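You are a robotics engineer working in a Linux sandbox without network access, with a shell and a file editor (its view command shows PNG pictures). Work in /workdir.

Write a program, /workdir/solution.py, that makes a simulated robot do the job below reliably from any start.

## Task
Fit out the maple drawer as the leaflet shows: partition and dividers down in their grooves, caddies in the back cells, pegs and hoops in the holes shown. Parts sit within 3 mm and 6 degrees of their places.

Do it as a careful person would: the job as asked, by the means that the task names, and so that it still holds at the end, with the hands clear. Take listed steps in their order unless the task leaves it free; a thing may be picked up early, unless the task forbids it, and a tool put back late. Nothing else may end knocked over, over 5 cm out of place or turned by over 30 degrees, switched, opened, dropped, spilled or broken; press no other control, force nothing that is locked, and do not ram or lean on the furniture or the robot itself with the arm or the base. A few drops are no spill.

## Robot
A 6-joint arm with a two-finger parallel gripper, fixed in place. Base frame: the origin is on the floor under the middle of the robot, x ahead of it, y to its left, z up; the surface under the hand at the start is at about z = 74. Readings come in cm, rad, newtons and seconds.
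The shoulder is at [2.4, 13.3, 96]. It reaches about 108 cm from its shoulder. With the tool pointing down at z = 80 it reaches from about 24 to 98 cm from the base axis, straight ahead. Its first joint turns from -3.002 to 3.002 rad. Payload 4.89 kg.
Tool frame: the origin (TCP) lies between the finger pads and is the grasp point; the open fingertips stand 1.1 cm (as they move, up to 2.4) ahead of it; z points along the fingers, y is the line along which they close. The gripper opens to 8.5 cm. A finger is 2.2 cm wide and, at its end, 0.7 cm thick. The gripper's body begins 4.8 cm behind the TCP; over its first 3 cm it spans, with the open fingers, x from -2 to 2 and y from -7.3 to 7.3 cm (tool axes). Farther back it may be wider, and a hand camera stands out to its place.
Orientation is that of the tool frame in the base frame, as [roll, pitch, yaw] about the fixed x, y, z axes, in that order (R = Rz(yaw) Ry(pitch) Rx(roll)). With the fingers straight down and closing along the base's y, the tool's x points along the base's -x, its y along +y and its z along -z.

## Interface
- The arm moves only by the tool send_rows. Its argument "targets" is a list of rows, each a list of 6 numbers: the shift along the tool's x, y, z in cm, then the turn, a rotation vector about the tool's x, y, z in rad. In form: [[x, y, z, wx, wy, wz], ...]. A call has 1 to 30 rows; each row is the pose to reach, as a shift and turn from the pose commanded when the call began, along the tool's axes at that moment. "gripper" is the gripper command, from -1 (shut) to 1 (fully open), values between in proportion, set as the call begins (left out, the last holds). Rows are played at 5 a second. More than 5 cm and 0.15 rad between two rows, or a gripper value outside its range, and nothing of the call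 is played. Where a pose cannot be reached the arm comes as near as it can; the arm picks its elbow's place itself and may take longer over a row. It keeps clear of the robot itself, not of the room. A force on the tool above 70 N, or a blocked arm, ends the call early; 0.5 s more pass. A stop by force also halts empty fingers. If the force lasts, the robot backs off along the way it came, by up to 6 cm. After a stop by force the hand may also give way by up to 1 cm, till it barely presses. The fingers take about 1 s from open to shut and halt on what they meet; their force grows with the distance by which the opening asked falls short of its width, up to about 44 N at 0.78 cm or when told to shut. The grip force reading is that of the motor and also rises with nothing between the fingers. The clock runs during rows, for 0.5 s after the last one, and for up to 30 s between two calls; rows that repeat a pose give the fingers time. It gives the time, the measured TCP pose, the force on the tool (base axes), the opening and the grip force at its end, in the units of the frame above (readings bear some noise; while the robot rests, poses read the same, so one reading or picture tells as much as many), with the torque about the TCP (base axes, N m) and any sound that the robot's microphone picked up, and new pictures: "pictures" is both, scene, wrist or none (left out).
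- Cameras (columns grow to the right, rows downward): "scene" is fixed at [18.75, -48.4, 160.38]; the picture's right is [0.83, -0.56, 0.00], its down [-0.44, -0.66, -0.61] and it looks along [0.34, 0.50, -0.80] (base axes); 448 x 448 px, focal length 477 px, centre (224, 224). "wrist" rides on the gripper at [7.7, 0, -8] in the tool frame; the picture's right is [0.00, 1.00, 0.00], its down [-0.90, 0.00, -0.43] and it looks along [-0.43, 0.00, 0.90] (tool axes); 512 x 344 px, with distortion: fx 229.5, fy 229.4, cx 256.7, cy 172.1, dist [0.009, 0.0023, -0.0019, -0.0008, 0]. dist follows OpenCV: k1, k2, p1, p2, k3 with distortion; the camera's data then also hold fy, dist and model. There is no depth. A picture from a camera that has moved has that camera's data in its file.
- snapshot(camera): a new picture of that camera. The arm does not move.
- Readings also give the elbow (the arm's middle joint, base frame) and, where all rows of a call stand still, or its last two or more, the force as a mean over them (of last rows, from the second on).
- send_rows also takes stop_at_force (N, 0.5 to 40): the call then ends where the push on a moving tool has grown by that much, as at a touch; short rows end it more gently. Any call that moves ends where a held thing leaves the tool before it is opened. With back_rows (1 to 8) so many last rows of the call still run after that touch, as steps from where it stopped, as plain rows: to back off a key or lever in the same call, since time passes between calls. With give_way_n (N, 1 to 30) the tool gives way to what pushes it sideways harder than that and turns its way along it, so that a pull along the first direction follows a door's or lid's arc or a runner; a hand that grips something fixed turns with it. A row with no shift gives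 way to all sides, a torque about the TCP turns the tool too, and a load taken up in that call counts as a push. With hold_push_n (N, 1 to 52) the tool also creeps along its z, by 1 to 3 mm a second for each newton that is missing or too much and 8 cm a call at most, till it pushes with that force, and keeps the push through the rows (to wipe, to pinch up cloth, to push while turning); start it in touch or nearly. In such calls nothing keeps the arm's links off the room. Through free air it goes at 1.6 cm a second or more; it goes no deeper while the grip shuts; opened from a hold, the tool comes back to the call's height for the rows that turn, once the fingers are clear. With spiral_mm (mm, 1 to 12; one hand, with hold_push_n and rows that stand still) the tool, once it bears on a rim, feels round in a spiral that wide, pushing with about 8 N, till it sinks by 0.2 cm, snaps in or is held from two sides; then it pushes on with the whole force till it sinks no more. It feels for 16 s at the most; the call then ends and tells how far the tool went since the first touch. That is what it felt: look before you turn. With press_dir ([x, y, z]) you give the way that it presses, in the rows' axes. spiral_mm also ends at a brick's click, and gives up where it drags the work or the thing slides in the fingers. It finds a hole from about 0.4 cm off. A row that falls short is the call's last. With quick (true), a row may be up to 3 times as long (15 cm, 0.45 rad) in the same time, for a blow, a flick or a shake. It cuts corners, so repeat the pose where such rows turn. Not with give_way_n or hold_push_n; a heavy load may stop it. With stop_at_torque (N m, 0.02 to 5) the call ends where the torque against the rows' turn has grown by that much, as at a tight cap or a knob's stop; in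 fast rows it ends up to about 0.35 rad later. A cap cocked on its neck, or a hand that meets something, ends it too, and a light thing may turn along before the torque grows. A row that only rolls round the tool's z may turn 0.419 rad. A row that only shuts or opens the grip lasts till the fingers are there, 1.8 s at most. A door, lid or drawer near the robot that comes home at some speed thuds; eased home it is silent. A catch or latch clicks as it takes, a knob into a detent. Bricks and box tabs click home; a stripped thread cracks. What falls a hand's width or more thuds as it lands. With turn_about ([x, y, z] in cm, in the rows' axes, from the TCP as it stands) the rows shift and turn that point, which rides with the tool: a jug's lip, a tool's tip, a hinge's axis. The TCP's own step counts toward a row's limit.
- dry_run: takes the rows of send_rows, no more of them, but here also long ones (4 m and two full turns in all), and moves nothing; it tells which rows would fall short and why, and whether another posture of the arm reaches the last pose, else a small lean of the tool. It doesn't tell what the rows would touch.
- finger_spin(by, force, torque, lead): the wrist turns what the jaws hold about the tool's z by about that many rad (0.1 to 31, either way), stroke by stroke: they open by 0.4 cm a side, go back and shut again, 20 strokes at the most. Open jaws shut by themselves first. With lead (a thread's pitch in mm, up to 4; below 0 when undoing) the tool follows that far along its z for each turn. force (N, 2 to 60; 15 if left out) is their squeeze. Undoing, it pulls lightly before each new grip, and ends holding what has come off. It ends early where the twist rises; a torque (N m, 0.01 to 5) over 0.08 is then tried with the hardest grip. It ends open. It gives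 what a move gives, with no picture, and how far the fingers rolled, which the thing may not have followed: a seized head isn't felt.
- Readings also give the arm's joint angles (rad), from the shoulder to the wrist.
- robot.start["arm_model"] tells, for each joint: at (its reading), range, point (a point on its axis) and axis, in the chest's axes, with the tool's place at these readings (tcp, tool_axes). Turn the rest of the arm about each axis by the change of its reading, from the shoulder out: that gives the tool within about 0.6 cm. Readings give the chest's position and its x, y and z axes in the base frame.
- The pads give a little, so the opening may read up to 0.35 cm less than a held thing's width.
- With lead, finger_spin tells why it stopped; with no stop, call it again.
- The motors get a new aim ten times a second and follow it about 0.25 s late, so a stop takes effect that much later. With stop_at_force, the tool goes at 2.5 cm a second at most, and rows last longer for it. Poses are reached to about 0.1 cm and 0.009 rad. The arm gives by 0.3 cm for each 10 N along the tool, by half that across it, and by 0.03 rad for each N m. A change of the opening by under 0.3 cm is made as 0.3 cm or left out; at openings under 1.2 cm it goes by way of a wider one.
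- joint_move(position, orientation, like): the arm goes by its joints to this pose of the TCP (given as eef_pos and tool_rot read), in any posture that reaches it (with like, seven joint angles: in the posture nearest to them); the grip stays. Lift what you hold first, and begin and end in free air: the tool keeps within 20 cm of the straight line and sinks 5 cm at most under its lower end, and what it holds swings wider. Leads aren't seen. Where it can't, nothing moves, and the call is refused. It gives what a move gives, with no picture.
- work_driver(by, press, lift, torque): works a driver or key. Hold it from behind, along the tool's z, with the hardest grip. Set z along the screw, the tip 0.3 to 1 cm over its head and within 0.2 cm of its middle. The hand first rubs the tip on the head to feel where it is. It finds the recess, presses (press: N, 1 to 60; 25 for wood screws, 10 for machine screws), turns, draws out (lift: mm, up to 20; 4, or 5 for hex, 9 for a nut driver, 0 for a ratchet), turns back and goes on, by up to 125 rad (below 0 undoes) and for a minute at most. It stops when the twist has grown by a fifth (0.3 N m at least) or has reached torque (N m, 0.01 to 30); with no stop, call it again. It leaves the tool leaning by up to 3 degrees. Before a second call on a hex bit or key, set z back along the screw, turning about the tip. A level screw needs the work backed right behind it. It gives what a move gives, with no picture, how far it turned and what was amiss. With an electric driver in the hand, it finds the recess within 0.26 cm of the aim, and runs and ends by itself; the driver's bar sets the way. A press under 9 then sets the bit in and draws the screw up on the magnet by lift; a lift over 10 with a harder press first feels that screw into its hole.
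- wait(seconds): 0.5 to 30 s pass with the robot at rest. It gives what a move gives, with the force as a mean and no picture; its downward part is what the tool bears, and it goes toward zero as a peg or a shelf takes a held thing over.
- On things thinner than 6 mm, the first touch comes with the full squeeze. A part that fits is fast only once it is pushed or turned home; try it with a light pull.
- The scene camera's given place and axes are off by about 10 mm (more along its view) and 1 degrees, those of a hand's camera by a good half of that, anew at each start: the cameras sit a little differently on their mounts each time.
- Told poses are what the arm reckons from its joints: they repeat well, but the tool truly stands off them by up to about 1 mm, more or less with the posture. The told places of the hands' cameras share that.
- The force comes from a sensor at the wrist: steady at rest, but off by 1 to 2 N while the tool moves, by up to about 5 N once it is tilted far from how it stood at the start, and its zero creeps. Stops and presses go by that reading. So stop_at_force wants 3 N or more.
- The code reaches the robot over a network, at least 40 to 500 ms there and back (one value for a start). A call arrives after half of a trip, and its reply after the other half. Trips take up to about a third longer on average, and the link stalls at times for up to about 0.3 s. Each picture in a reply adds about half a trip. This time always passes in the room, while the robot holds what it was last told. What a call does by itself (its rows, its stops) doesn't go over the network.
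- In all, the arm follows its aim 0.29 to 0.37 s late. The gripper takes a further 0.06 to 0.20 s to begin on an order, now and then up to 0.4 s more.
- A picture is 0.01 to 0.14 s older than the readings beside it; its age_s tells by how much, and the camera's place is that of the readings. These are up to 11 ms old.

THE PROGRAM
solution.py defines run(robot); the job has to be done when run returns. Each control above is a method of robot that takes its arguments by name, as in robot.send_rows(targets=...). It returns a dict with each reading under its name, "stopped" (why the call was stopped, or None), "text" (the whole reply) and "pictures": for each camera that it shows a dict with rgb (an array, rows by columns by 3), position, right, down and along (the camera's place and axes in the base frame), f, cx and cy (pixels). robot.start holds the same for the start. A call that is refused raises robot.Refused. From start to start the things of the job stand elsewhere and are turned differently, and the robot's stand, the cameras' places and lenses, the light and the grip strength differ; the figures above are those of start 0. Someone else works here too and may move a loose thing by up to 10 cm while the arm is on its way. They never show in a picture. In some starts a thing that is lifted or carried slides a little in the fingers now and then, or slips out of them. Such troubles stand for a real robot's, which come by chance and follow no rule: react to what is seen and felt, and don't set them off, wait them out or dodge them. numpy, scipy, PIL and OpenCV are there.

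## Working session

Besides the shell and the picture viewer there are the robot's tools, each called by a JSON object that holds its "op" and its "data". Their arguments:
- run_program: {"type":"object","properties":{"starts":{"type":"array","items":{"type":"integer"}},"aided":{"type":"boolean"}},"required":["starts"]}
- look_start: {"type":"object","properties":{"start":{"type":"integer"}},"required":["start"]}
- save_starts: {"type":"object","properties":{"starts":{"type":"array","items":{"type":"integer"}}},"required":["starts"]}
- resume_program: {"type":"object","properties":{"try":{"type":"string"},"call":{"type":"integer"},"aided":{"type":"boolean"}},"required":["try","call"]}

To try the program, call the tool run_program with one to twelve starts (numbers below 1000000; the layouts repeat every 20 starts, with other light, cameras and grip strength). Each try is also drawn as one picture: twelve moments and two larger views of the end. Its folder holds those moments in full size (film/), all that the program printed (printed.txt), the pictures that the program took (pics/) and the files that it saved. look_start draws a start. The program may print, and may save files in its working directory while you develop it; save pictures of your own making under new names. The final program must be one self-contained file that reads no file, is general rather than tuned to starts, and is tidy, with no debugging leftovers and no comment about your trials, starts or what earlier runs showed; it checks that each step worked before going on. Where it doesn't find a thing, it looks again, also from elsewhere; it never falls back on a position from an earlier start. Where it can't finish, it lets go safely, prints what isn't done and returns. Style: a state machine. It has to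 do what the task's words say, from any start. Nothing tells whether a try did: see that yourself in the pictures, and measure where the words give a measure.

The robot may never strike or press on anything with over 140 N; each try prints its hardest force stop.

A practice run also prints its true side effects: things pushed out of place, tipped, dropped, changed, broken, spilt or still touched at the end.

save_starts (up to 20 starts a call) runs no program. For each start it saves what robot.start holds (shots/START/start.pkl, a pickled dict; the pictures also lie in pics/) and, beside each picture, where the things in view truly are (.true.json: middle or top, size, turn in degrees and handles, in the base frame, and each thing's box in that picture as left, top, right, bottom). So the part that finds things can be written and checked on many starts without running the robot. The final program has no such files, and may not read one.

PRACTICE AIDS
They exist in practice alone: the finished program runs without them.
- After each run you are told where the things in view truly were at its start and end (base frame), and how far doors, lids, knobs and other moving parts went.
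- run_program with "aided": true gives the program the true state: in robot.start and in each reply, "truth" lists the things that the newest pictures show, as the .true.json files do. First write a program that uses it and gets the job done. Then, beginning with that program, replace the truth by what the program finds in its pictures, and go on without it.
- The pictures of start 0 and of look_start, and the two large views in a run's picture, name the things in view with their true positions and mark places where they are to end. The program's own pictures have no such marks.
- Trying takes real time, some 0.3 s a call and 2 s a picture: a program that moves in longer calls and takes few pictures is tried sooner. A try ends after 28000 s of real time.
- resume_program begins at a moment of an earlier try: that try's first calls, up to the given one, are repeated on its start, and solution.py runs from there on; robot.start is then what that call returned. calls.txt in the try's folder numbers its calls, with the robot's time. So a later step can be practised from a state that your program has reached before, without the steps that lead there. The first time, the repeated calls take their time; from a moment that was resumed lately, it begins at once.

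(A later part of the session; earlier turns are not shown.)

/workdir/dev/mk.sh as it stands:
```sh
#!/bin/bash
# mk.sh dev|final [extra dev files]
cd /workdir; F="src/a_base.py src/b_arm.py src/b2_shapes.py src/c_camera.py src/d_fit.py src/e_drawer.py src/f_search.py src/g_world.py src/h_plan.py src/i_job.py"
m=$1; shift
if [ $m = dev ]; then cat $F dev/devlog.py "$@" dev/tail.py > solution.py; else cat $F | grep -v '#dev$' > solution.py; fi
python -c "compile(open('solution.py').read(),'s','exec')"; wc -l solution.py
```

```bash
cd /workdir; cat src/c_camera.py src/d_fit.py src/e_drawer.py src/f_search.py
```

```text
# ------------------------------------------------------------------------------ pictures

class Lens:
    """What is learnt about the hand camera: how it sits off its told pose, and how it sees the table's green."""

    def __init__(self):
        self.mount, self.green = np.zeros(6), np.zeros(3, np.float32)


class View:
    """One picture of the hand camera."""

    def __init__(self, reply, lens):
        data = reply["pictures"]["wrist"]
        self.rgb = np.asarray(data["rgb"])
        self.lens = lens
        self.width = reply["width"]
        self.tool = tool_pose(reply)
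        left, _, right = np.linalg.svd(np.array([data["right"], data["down"], data["along"]]).T)
        self.told = Frame(data["position"], left @ right)
        self.focal = np.array([data["f"], data.get("fy", data["f"])])
        self.centre = np.array([data["cx"], data["cy"]])
        self.dist = np.array(data.get("dist", np.zeros(5)), float)
        self.size = np.array(self.rgb.shape[1::-1])

    @property
    def camera(self):
        return self.told.nudged(self.lens.mount)

    def distort(self, xy):
        k1, k2, p1, p2, k3 = self.dist
        x, y = xy[..., 0], xy[..., 1]
        r2 = np.minimum(x * x + y * y, 4.0)
        scale = 1 + r2 * (k1 + r2 * (k2 + r2 * k3))
        return np.stack([x * scale + 2 * p1 * x * y + p2 * (r2 + 2 * x * x),
                         y * scale + 2 * p2 * x * y + p1 * (r2 + 2 * y * y)], -1)

    def project(self, points):
        local = self.camera.local(points)
        return self.distort(local[..., :2] / np.maximum(local[..., 2:], 0.1)) * self.focal + self.centre

    def rays(self, pixels):
        """The directions of these pixels, scaled to a depth of one."""
        xy = seen = (np.asarray(pixels, float) - self.centre) / self.focal
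        for _ in range(3):
            xy = xy + seen - self.distort(xy)
        return np.concatenate([xy, np.ones_like(xy[..., :1])], -1) @ self.camera.R.T

    def on_plane(self, pixels, z):
        rays, eye = self.rays(pixels), self.camera.p
        return eye + rays * (z - eye[2]) / np.minimum(rays[..., 2:], -1e-3)

    def free(self):
        """Which pixels are not taken up by the fingers."""
        mask = np.ones(self.rgb.shape[:2], np.uint8)
        for corners in hand_shape(round(self.width, 1)).corners[4:]:
            hull = cv2.convexHull(np.round(self.project(self.tool(corners))).astype(np.int32))
            cv2.fillConvexPoly(mask, hull, 0)
        mask[[0, -1]] = mask[:, [0, -1]] = 0
        return cv2.erode(mask, np.ones((5, 5), np.uint8))

    def shows(self, pixels):
        return sample(self.free, pixels) > 0

    def slopes(self):
        """Per pixel: the colours' slopes to the right and downward, and the brightness around it."""
        smooth = cv2.GaussianBlur(self.rgb.astype(np.float32), (0, 0), 0.7)
        brightness = cv2.GaussianBlur(smooth.mean(2), (0, 0), 2.0) + 25
        return np.dstack([cv2.Sobel(smooth, -1, 1, 0) / 8, cv2.Sobel(smooth, -1, 0, 1) / 8, brightness])

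    def spots(self):
        return dark_spots(self.rgb)

    def colours(self):
        """Per pixel, as logarithms: red over green, blue over green, and brightness."""
        red, green, blue = cv2.split(np.log(cv2.GaussianBlur(self.rgb.astype(np.float32), (0, 0), 1.0) + 6))
        return np.dstack([red - green, blue - green, (red + green + blue) / 3])

    def grain(self):
        return float(np.percentile(norm(self.slopes[::3, ::3, :3]), 35))


def sample(image, pixels):
    """Values of an image at fractional pixels of any array shape."""
    flat = pixels.reshape(-1, 2).astype(np.float32)
    padded = np.concatenate([flat, np.zeros((-len(flat) % 1024, 2), np.float32)]).reshape(-1, 1024, 2)
    if not len(flat):
        return np.zeros(pixels.shape[:-1] + image.shape[2:], image.dtype)
    values = cv2.remap(image, padded, None, cv2.INTER_LINEAR, borderMode=cv2.BORDER_REPLICATE)
    return values.reshape((-1,) + image.shape[2:])[:len(flat)].reshape(pixels.shape[:-1] + image.shape[2:])


def dark_spots(rgb):
    """The centres of small dark spots on a lighter ground."""
    grey = rgb.astype(np.float32).mean(2)
    disc = cv2.getStructuringElement(cv2.MORPH_ELLIPSE, (21, 21))
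    depth = 1 - grey / np.maximum(cv2.morphologyEx(cv2.GaussianBlur(grey, (0, 0), 1.0), cv2.MORPH_CLOSE, disc), 1)
    labels, _ = ndimage.label(depth > 0.25)
    spots = []
    for rows, columns in ndimage.find_objects(labels):
        top, bottom, left, right = rows.start - 2, rows.stop + 2, columns.start - 2, columns.stop + 2
        patch = depth[top:bottom, left:right]
        if min(top, left) < 0 or patch.shape != (bottom - top, right - left) or max(patch.shape) > 26:
            continue
        weight = np.clip((patch - 0.15) / max(0.7 * patch.max() - 0.15, 0.05), 0, 1)
        if max(weight[0].max(), weight[-1].max(), weight[:, 0].max(), weight[:, -1].max()) > 0.3:
            continue
        ys, xs = np.mgrid[top:bottom, left:right]
        spots.append([np.average(xs, weights=weight), np.average(ys, weights=weight)])
    return np.array(spots).reshape(-1, 2)


def edge_strength(view, slopes, nx, ny):
    """How fast the colour changes along a normal, and how much that looks like an edge across it."""
    crossing = norm(slopes[..., :3] * nx + slopes[..., 3:6] * ny)
    running = norm(slopes[..., :3] * ny - slopes[..., 3:6] * nx)
    return crossing, np.maximum(crossing - 1.5 * running - view.grain, 0) / slopes[..., 6]


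def edge_profile(view, pixels, normals, reach):
    """The edge strength at half-pixel steps along each point's normal."""
    steps = np.arange(-reach, reach + 0.1, 0.5)
    slopes = sample(view.slopes, pixels[:, None] + steps[:, None] * normals[:, None])
    return steps, *edge_strength(view, slopes, normals[:, :1, None], normals[:, 1:, None])


def seen_outline(view, shape, pose, screen):
    """The outline points that the view shows, in the shape's frame, with their pixels and normals."""
    eye = view.camera.p
    points, directions = shape.outline(pose.local(eye))
    world = pose(points)
    pixels = view.project(world)
    along = view.project(pose(points + 0.05 * directions)) - pixels
    keep = view.shows(pixels) & (view.camera.local(world)[:, 2] > 3)
    keep &= norm(along) > 0.012 * view.focal[0] / norm(world - eye)
    keep[keep] = screen.first_hit(eye, world[keep]) >= 1
    return points[keep], pixels[keep], unit(along[keep])[:, ::-1] * [1, -1]


def edge_hits(views, shape, pose, screen, flatness=0.0):
    """For each outline point, from 0 to 1: how well it lies on an edge. With a flatness, only where it runs across."""
    hits = []
    for view in views:
        _, pixels, normals = seen_outline(view, shape, pose, screen)
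        flat = np.abs(normals[:, 1]) >= flatness
        steps, crossing, strength = edge_profile(view, pixels[flat], normals[flat], 2.0)
        peak = crossing.argmax(1)
        hits += list(np.minimum(strength[np.arange(len(peak)), peak] / 0.04, 1) * (np.abs(steps[peak]) < 1.2))
    return np.array(hits)


def edge_support(views, shape, pose, screen=Solid()):
    """The share of a shape's outline that lies on edges of the pictures."""
    hits = edge_hits(views, shape, pose, screen)
    return hits.sum() / max(len(hits), 25)


def fit_edges(views, shape, pose, spread, reaches=(6, 3, 2), screen=Solid(), swivel=np.zeros(6)):
    """Move a shape till its outline lies on the pictures' edges.

    `spread` is how far it is likely to be from the given pose, along and about its own axes.
    `swivel` is a further shift and turn in one that it may well have made.
    """
    expected, stiffness = pose, np.linalg.inv(np.diag(np.maximum(spread, 1e-4) ** 2) + np.outer(swivel, swivel))
    for reach in reaches:
        slopes, offsets, weights = [np.zeros((0, 6))], [[]], [[]]
        for view in views:
            points, pixels, normals = seen_outline(view, shape, pose, screen)
            steps, crossing, strength = edge_profile(view, pixels, normals, reach + 0.5)
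            before, here, after = crossing[:, :-2], crossing[:, 1:-1], crossing[:, 2:]
            merit = np.sqrt(strength[:, 1:-1]) * ((here > before) & (here >= after))
            merit *= np.exp(-0.7 * (steps[1:-1] / reach) ** 2)
            best = np.arange(len(points)), merit.argmax(1)
            fraction = (before - after)[best] / np.minimum((before - 2 * here + after)[best], -1e-6)
            offsets.append(steps[1:-1][best[1]] + 0.25 * np.clip(fraction, -1, 1))
            weights.append(np.minimum(merit[best] ** 2 / 0.06, 1))
            slopes.append(np.stack([((view.project(pose.nudged(step)(points)) - pixels) * normals).sum(1) / 1e-3
                                    for step in 1e-3 * np.eye(6)], 1))
        slopes, offsets, weights = map(np.concatenate, (slopes, offsets, weights))
        step, pull = np.zeros(6), pose.step_to(expected)
        for scale in np.geomspace(reach, max(0.5, reach / 4), 6):
            trust = weights / (1 + ((offsets - slopes @ step) / scale) ** 2) ** 2
            weighted = slopes.T * trust
            step = np.linalg.solve(weighted @ slopes + stiffness, weighted @ offsets + stiffness @ pull)
        pose = pose.nudged(step)
    return pose



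# ------------------------------------------------------------------------------ finding the drawer

TABLE_Z, PEGBOARD_Z = 74.0, 76.22
Match = collections.namedtuple("Match", "view holes pixels")


def match_holes(view, drawer, gate):
    """The holes that have a dark spot within the gate, and the pixels of those spots."""
    gaps, nearest = cKDTree(view.on_plane(view.spots, PEGBOARD_Z)).query(drawer(HOLES))
    return Match(view, HOLES[gaps < gate], view.spots[nearest[gaps < gate]])


def fit_holes(matches, drawer, lens=None):
    """Fit the drawer to its holes, and with a lens the camera's mount too."""
    start = np.r_[drawer.p[:2], drawer.yaw, lens.mount if lens else []]

    def misfit(x):
        if lens:
            lens.mount = x[3:].copy()
        pose = level(x[0], x[1], PEGBOARD_Z, x[2])
        errors = [(view.project(pose(holes)) - pixels).ravel() for view, holes, pixels in matches]
        return np.concatenate(errors + [0.2 * (x - start)])

    best = least_squares(misfit, start, loss="soft_l1", f_scale=0.3).x
    misfit(best)
    return level(best[0], best[1], PEGBOARD_Z, best[2])


def grid_guesses(view, most=10):
    """Ways to lay the hole grid over a picture's dark spots, the best first, each as pose and match."""
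    spots = view.on_plane(view.spots, PEGBOARD_Z)
    tree, guesses, distinct = cKDTree(spots), [], []
    for first, second in tree.query_pairs(4.6):
        step = spots[second] - spots[first]
        yaw = np.arctan2(step[1], step[0])
        grid = HOLES @ spin(yaw).T * max(norm(step), 3.4) / 4.0
        for origin, gaps, nearest in zip(spots[first] - grid, *tree.query((spots[first] - grid)[:, None] + grid)):
            if np.sum(gaps < 0.7) >= 6:
                guesses.append((level(*origin, yaw), Match(view, HOLES[gaps < 0.7], view.spots[nearest[gaps < 0.7]])))
    for pose, match in sorted(guesses, key=lambda guess: -len(guess[1].holes)):
        if len(distinct) < most and all(norm(other.p - pose.p) > 2 for other, _ in distinct):
            distinct.append((fit_holes([match], pose), match))
    return distinct


def whole_grids(views):
    """The guesses with so many holes that the grid fits in one place only."""
    return [(pose, match) for view in views for pose, match in grid_guesses(view, 1) if len(match.holes) > 20]


def best_drawer(views, guesses, screen=Solid()):
    """Among the guesses, each either way round, the one whose rim the pictures show; or None."""
    guesses = [guess @ level(0, 0, 0, yaw) for guess in guesses for yaw in (0, np.pi)]
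    support = [edge_support(views, DRAWER, guess, screen) for guess in guesses]
    return guesses[np.argmax(support)] if max(support, default=0) > 0.5 else None


def table_colour(views, drawer):
    """The commonest of the greener colours that the pictures have around the drawer."""
    points = drawer.at_height(TABLE_Z)(RANDOM.uniform((-40, -50, 0), (40, 50, 0), (2000, 3)))
    pixels = [view.project(points) for view in views]
    colours = np.concatenate([sample(view.colours, at[view.shows(at)]) for view, at in zip(views, pixels)])
    alike = colours[:, 0] < np.percentile(colours[:, 0], 25)
    for _ in range(3):
        alike = (np.abs(colours - np.median(colours[alike], 0)) < (0.1, 0.08, 0.6)).all(1)
    return np.median(colours[alike], 0)


def calibrate(views, lens):
    """Learn the lens from several views of the empty pegboard. Gives the drawer's pose, or None."""
    grids = whole_grids(views)
    if len(grids) < 3:
        return None
    drawer = grids[-1][0]
    matches = [match._replace(holes=match.holes * np.sign(pose.R[:, 0] @ drawer.R[:, 0])) for pose, match in grids]
    for gate in (0.8, 0.4, 0.4):
        drawer = fit_holes(matches, drawer, lens)
        matches = [match_holes(view, drawer, gate) for view in views]
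    lens.green = table_colour(views, drawer)
    return best_drawer(views, [drawer])


# ------------------------------------------------------------------------------ finding things

TABLE_COLOUR = (0, 0, 0), (0.05, 0.045, 0.3)
STEEL = (0.14, 0.18, 0.5), (0.06, 0.04, 0.3)
QUARTER_TURNS = [turn(np.pi / 2 * np.array(steps)) for steps in
                 ((0, 0, 0), (1, 0, 0), (-1, 0, 0), (0, 1, 0), (0, -1, 0), (2, 0, 0))]
HALF_TURNS = [np.eye(3)] + [turn(np.pi * axis) for axis in np.eye(3)[::-1]]


class Clues:
    """What one picture holds beyond the known things: how far it sees, and where its other edges are.

    Given the table, it leaves out what lies beyond that, and the leaflet with its figures.
    """

    def __init__(self, view, things, table=None):
        self.view, self.camera = view, view.camera
        screen, eye = solid_of(things), view.camera.p
        pixels = np.stack(np.meshgrid(*[np.arange(1.5, side, 4) for side in view.size]), -1)
        ends = eye + 100 * view.rays(pixels).reshape(-1, 3)
        depth = 100 * screen.first_hit(eye, ends)
        if table:
            leaflet = solid_of((LEAFLET_AND_FOOT, pose) for shape, pose in things if shape is LEAFLET)
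            on_table = table.holds(view.on_plane(pixels, TABLE_Z), 0).ravel()
            depth *= (depth <= 100 * leaflet.first_hit(eye, ends)) & (on_table | (depth < 100))
        self.depth = cv2.resize(depth.reshape(pixels.shape[:2]), view.size, interpolation=cv2.INTER_NEAREST) * view.free
        known = np.zeros_like(view.free)
        for shape, pose in things:
            _, pixels, normals = seen_outline(view, shape, pose, screen)
            for step in range(-4, 5):
                known[self.cells(pixels + step * normals[:, ::-1] * [1, -1])] = 1
        fresh = view.free > cv2.dilate(known, np.ones((3, 3), np.uint8))
        self.edge_gaps = np.array([self.gaps_to_edges(slant, fresh) for slant in np.arange(8) * np.pi / 8])

    def cells(self, pixels):
        columns, rows = np.moveaxis(np.clip(pixels + 0.5, 0, self.view.size - 1).astype(np.int32), -1, 0)
        return rows, columns

    def gaps_to_edges(self, slant, fresh):
        """Each pixel's distance, in quarter pixels, to an edge that runs at this angle."""
        normal = np.float32([-np.sin(slant), np.cos(slant)])
        crossing, strength = edge_strength(self.view, self.view.slopes, *normal)
        sides = [cv2.warpAffine(crossing, np.c_[np.eye(2), side * normal], self.view.size) for side in (-1, 1)]
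        strength = strength * fresh * (crossing >= np.maximum(*sides))
        gaps = [cv2.distanceTransform(np.uint8(strength < least), cv2.DIST_L2, 3) + extra
                for least, extra in ((0.03, 0), (0.012, 1))]
        return np.uint8(np.minimum(4 * np.minimum(*gaps), 255))

    def locate(self, points):
        """The pixels of points, their depths, and whether they would be seen."""
        local = (points - np.float32(self.camera.p)) @ np.float32(self.camera.R)
        depth = np.maximum(local[..., 2], 1)
        pixels = self.view.distort(local[..., :2] / depth[..., None]) * np.float32(self.view.focal)
        cells = self.cells(pixels + np.float32(self.view.centre))
        return local, cells, (depth > 3) & (depth < self.depth[cells] + 0.3)

    def colour_votes(self, likeness, points):
        _, cells, seen = self.locate(points)
        return likeness[cells] * seen

    def edge_votes(self, points, directions, slack):
        local, cells, seen = self.locate(points)
        way = directions @ np.float32(self.camera.R)
        way = way[..., :2] * local[..., 2:] - local[..., :2] * way[..., 2:]
        sector = np.int32(np.arctan2(way[..., 1], way[..., 0]) * (8 / np.pi) + 8.5) % 8
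        reach = 4 * (1.2 + slack * self.view.focal[0] / np.maximum(local[..., 2], 3))
        return (np.maximum(1 - self.edge_gaps[(sector, *cells)] / reach, 0) - 0.3) * seen


def likeness(view, colour, pixels=None):
    """Per pixel, from -1 to 1: how like it is to a colour, given as mean and spread beside the table's."""
    mean, spread = np.float32(colour)
    colours = view.colours if pixels is None else sample(view.colours, pixels)
    return np.clip(1.3 - (((colours - view.lens.green - mean) / spread) ** 2).sum(-1) / 5, -1, 1)


def colour_share(views, kind, pose, screen):
    """From -1 to 1: how well the pictures have a kind's colour where a thing of that kind would be."""
    points, votes = pose(kind.shape.probes[0]), []
    for view in views:
        pixels = view.project(points)
        seen = view.shows(pixels) & (screen.first_hit(view.camera.p, points) >= 1)
        votes += list(likeness(view, kind.colour, pixels[seen & (view.camera.local(points)[:, 2] > 3)]))
    return sum(votes) / max(len(votes), 1)


def pin_votes(views, pose, screen):
    """For and against a peg's steel pin being where this pose has it: a vote from each picture that should show it."""
    screen, pin, votes = screen + PEG.solid.placed(pose), pose([0, 0, -7.15]), 0.0
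    patch = list(itertools.product(np.linspace(-0.4, 0.4, 5), repeat=2))
    for view in views:
        front = pin + 0.55 * unit(view.camera.p - pin)
        pixels = view.project(front + patch @ view.camera.R.T[:2])
        clear = view.shows(pixels).all() and screen.first_hit(view.camera.p, front[None])[0] >= 1
        if clear and 3 < view.camera.local(pin)[2] < 45:
            votes += likeness(view, STEEL, pixels).max()
    return votes


def reversed_peg(views, pose, screen):
    """Whether the pictures show a peg's pin at the end where this pose has its head."""
    return pin_votes(views, pose @ PEG.turned(HALF_TURNS[2]), screen) > max(pin_votes(views, pose, screen), 0) + 0.9


class Search:
    """Looks for things of one kind in several pictures, by scoring and improving many guessed poses."""

    def __init__(self, clues, kind, fallen=False):
        self.clues, self.kind, self.shape, self.fallen = clues, kind, kind.shape, fallen
        likes = [np.float16(likeness(clue.view, kind.colour)) for clue in clues]
        self.news = [np.where((clue.depth < 100) & (like > 0), 0.5 * like, like) for clue, like in zip(clues, likes)]
        inner, edge, self.directions = map(np.float32, self.shape.probes)
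        self.inner, self.edge = inner - np.float32(self.shape.pivot), edge - np.float32(self.shape.pivot)

    def scores(self, pivots, axes, slack):
        total = np.zeros(len(pivots))
        for batch in np.array_split(np.arange(len(pivots)), 1 + len(pivots) // 3000):
            back, place = np.float32(axes[batch]).transpose(0, 2, 1), np.float32(pivots[batch, None])
            inner, edge, directions = self.inner @ back + place, self.edge @ back + place, self.directions @ back
            total[batch] = np.minimum(edge[..., 2].min(1) - TABLE_Z + slack, 0)
            for clue, colour in zip(self.clues, self.news):
                votes = clue.colour_votes(colour, inner)
                near = votes.any(1)
                total[batch[near]] += (votes[near].mean(1, dtype=float)
                                       + 2 * clue.edge_votes(edge[near], directions[near], slack).mean(1))
        return total

    def guesses(self, cloud, count):
        """Poses that put the shape on those points of the cloud where the pictures agree on its colour."""
        votes = sum(clue.colour_votes(colour, cloud) for clue, colour in zip(self.clues, self.news))
        chance = np.clip(np.float64(votes) - 0.5, 1e-3, 2) ** 2
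        seeds = cloud[RANDOM.choice(len(cloud), count, p=chance / chance.sum())]
        stances = np.array(QUARTER_TURNS if self.fallen else [axes for axes, _ in self.kind.stances])
        stance = RANDOM.integers(len(stances), size=count)
        tilts = RANDOM.normal(size=(count, 3)) * RANDOM.choice([0.03, 0.2, 0.6], (count, 1)) * self.fallen
        axes = (Rotation.from_rotvec(RANDOM.uniform(-np.pi, np.pi, (count, 1)) * UP)
                * Rotation.from_rotvec(tilts)).as_matrix() @ stances[stance]
        pivots = seeds - np.einsum("nij,nj->ni", axes, RANDOM.choice(self.inner, count))
        if not self.fallen:
            pivots[:, 2] = np.array([TABLE_Z + rise + self.shape.lying(turned)(self.shape.pivot)[2]
                                      for turned, rise in self.kind.stances])[stance]
        return pivots, axes

    def improved(self, pivots, axes, slack, brood=12):
        """Each pose, or the best of some slightly different ones."""
        steps = RANDOM.normal(size=(len(pivots), brood, 6)) * slack * (np.arange(brood) / brood)[:, None]
        steps[..., 3:] /= self.shape.radii if self.fallen else max(self.shape.size) / 3
        steps *= 1 if self.fallen else [1, 1, 0, 0, 0, 1]
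        turns = Rotation.from_rotvec(steps[..., 3:].reshape(-1, 3)).as_matrix().reshape(-1, brood, 3, 3)
        pivots, axes = pivots[:, None] + steps[..., :3], axes[:, None] @ turns if self.fallen else turns @ axes[:, None]
        scores = self.scores(pivots.reshape(-1, 3), axes.reshape(-1, 3, 3), slack).reshape(-1, brood)
        best = np.arange(len(scores)), scores.argmax(1)
        return pivots[best], axes[best], scores[best]

    def distinct(self, pivots, axes, scores, count):
        """The best poses that differ from each other."""
        spans, kept = axes.transpose(0, 2, 1) * self.shape.size[:, None] / 2, []
        for index in np.argsort(-scores)[:20 * count]:
            swings = np.minimum(norm(spans[kept] - spans[index]), norm(spans[kept] + spans[index])).max(1)
            if len(kept) < count and np.maximum(norm(pivots[kept] - pivots[index]), swings).min(initial=99) > 1.4:
                kept.append(index)
        return pivots[kept], axes[kept]

    def candidates(self, cloud):
        pivots, axes = self.guesses(np.float32(cloud), 30000 if self.fallen else 14000)
        pivots, axes = self.distinct(pivots, axes, self.scores(pivots, axes, 1.3), 200)
        for slack, count in ((1.3, 150), (1.0, 100), (0.7, 60), (0.5, 30), (0.3, 20), (0.2, 12)):
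            for _ in range(4 if self.fallen else 2):
                pivots, axes, scores = self.improved(pivots, axes, slack)
            pivots, axes = self.distinct(pivots, axes, scores, count)
        return [Frame(pivot - turned @ self.shape.pivot, turned) for pivot, turned in zip(pivots, axes)]

    def merits(self, pose, screen):
        """The edge support and the colour share of a pose. A fallen thing gets less if it would be mostly hidden."""
        views = [clue.view for clue in self.clues]
        hits, whole = (edge_hits(views, self.shape, pose, cover) for cover in (screen, Solid()))
        return (hits.sum() / max(len(hits), 0.55 * len(whole) * self.fallen, 25),
                colour_share(views, self.kind, pose, screen))


class Table:
    """The green table top, as a grid of points."""

    def __init__(self, views):
        self.points = np.stack(np.meshgrid(np.arange(0.0, 140), np.arange(-90.0, 90), [TABLE_Z]), -1)[:, :, 0]
        votes = 0
        for view in views:
            pixels = view.project(self.points)
            votes = votes + likeness(view, TABLE_COLOUR, pixels) * view.shows(pixels)
        self.top = ndimage.binary_opening(votes > 0.7, np.ones((4, 4)))
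        self.low, self.high = self.points[self.top, :2].min(0), self.points[self.top, :2].max(0)

    def holds(self, points, margin=3):
        """Whether points are over the table; the margin allows for parts of it that glare or are hidden."""
        return ((points[..., :2] > self.low - margin) & (points[..., :2] < self.high + margin)).all(-1)

    def cloud(self, around, reach, height):
        """Random points up to a height over the table and within reach; only those near a point if it is given."""
        low, high = self.low, self.high
        if around is not None:
            low, high = around[:2] - 20, around[:2] + 20
        points = RANDOM.uniform((*low, TABLE_Z + 0.3), (*high, TABLE_Z + height), (10000 * height, 3))
        inside = self.holds(points) & (norm(points[:, :2]) < reach)
        return points[inside] if inside.any() else points

    def add(self, things):
        """Count as top what these things hide of it. What is left out then is its edge and things of no concern."""
        skin = np.concatenate([pose(shape.skin)[:, :2] for shape, pose in things])
        hidden = cKDTree(skin).query(self.points[..., :2])[0] < 4
        self.top = ndimage.binary_closing(self.top | hidden, iterations=3) & self.holds(self.points, 0)

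    def room(self, points):
        """How far the top reaches around each point."""
        return sample(np.float32(ndimage.distance_transform_edt(self.top)), points[:, :2] - self.points[0, 0, :2])
```

```bash
cd /workdir; awk 'length>120 && !/#dev$/' src/*.py; rm -rf dev/src_029; cp -r src dev/src_029; dev/mk.sh dev
```

```text
2250 solution.py
```

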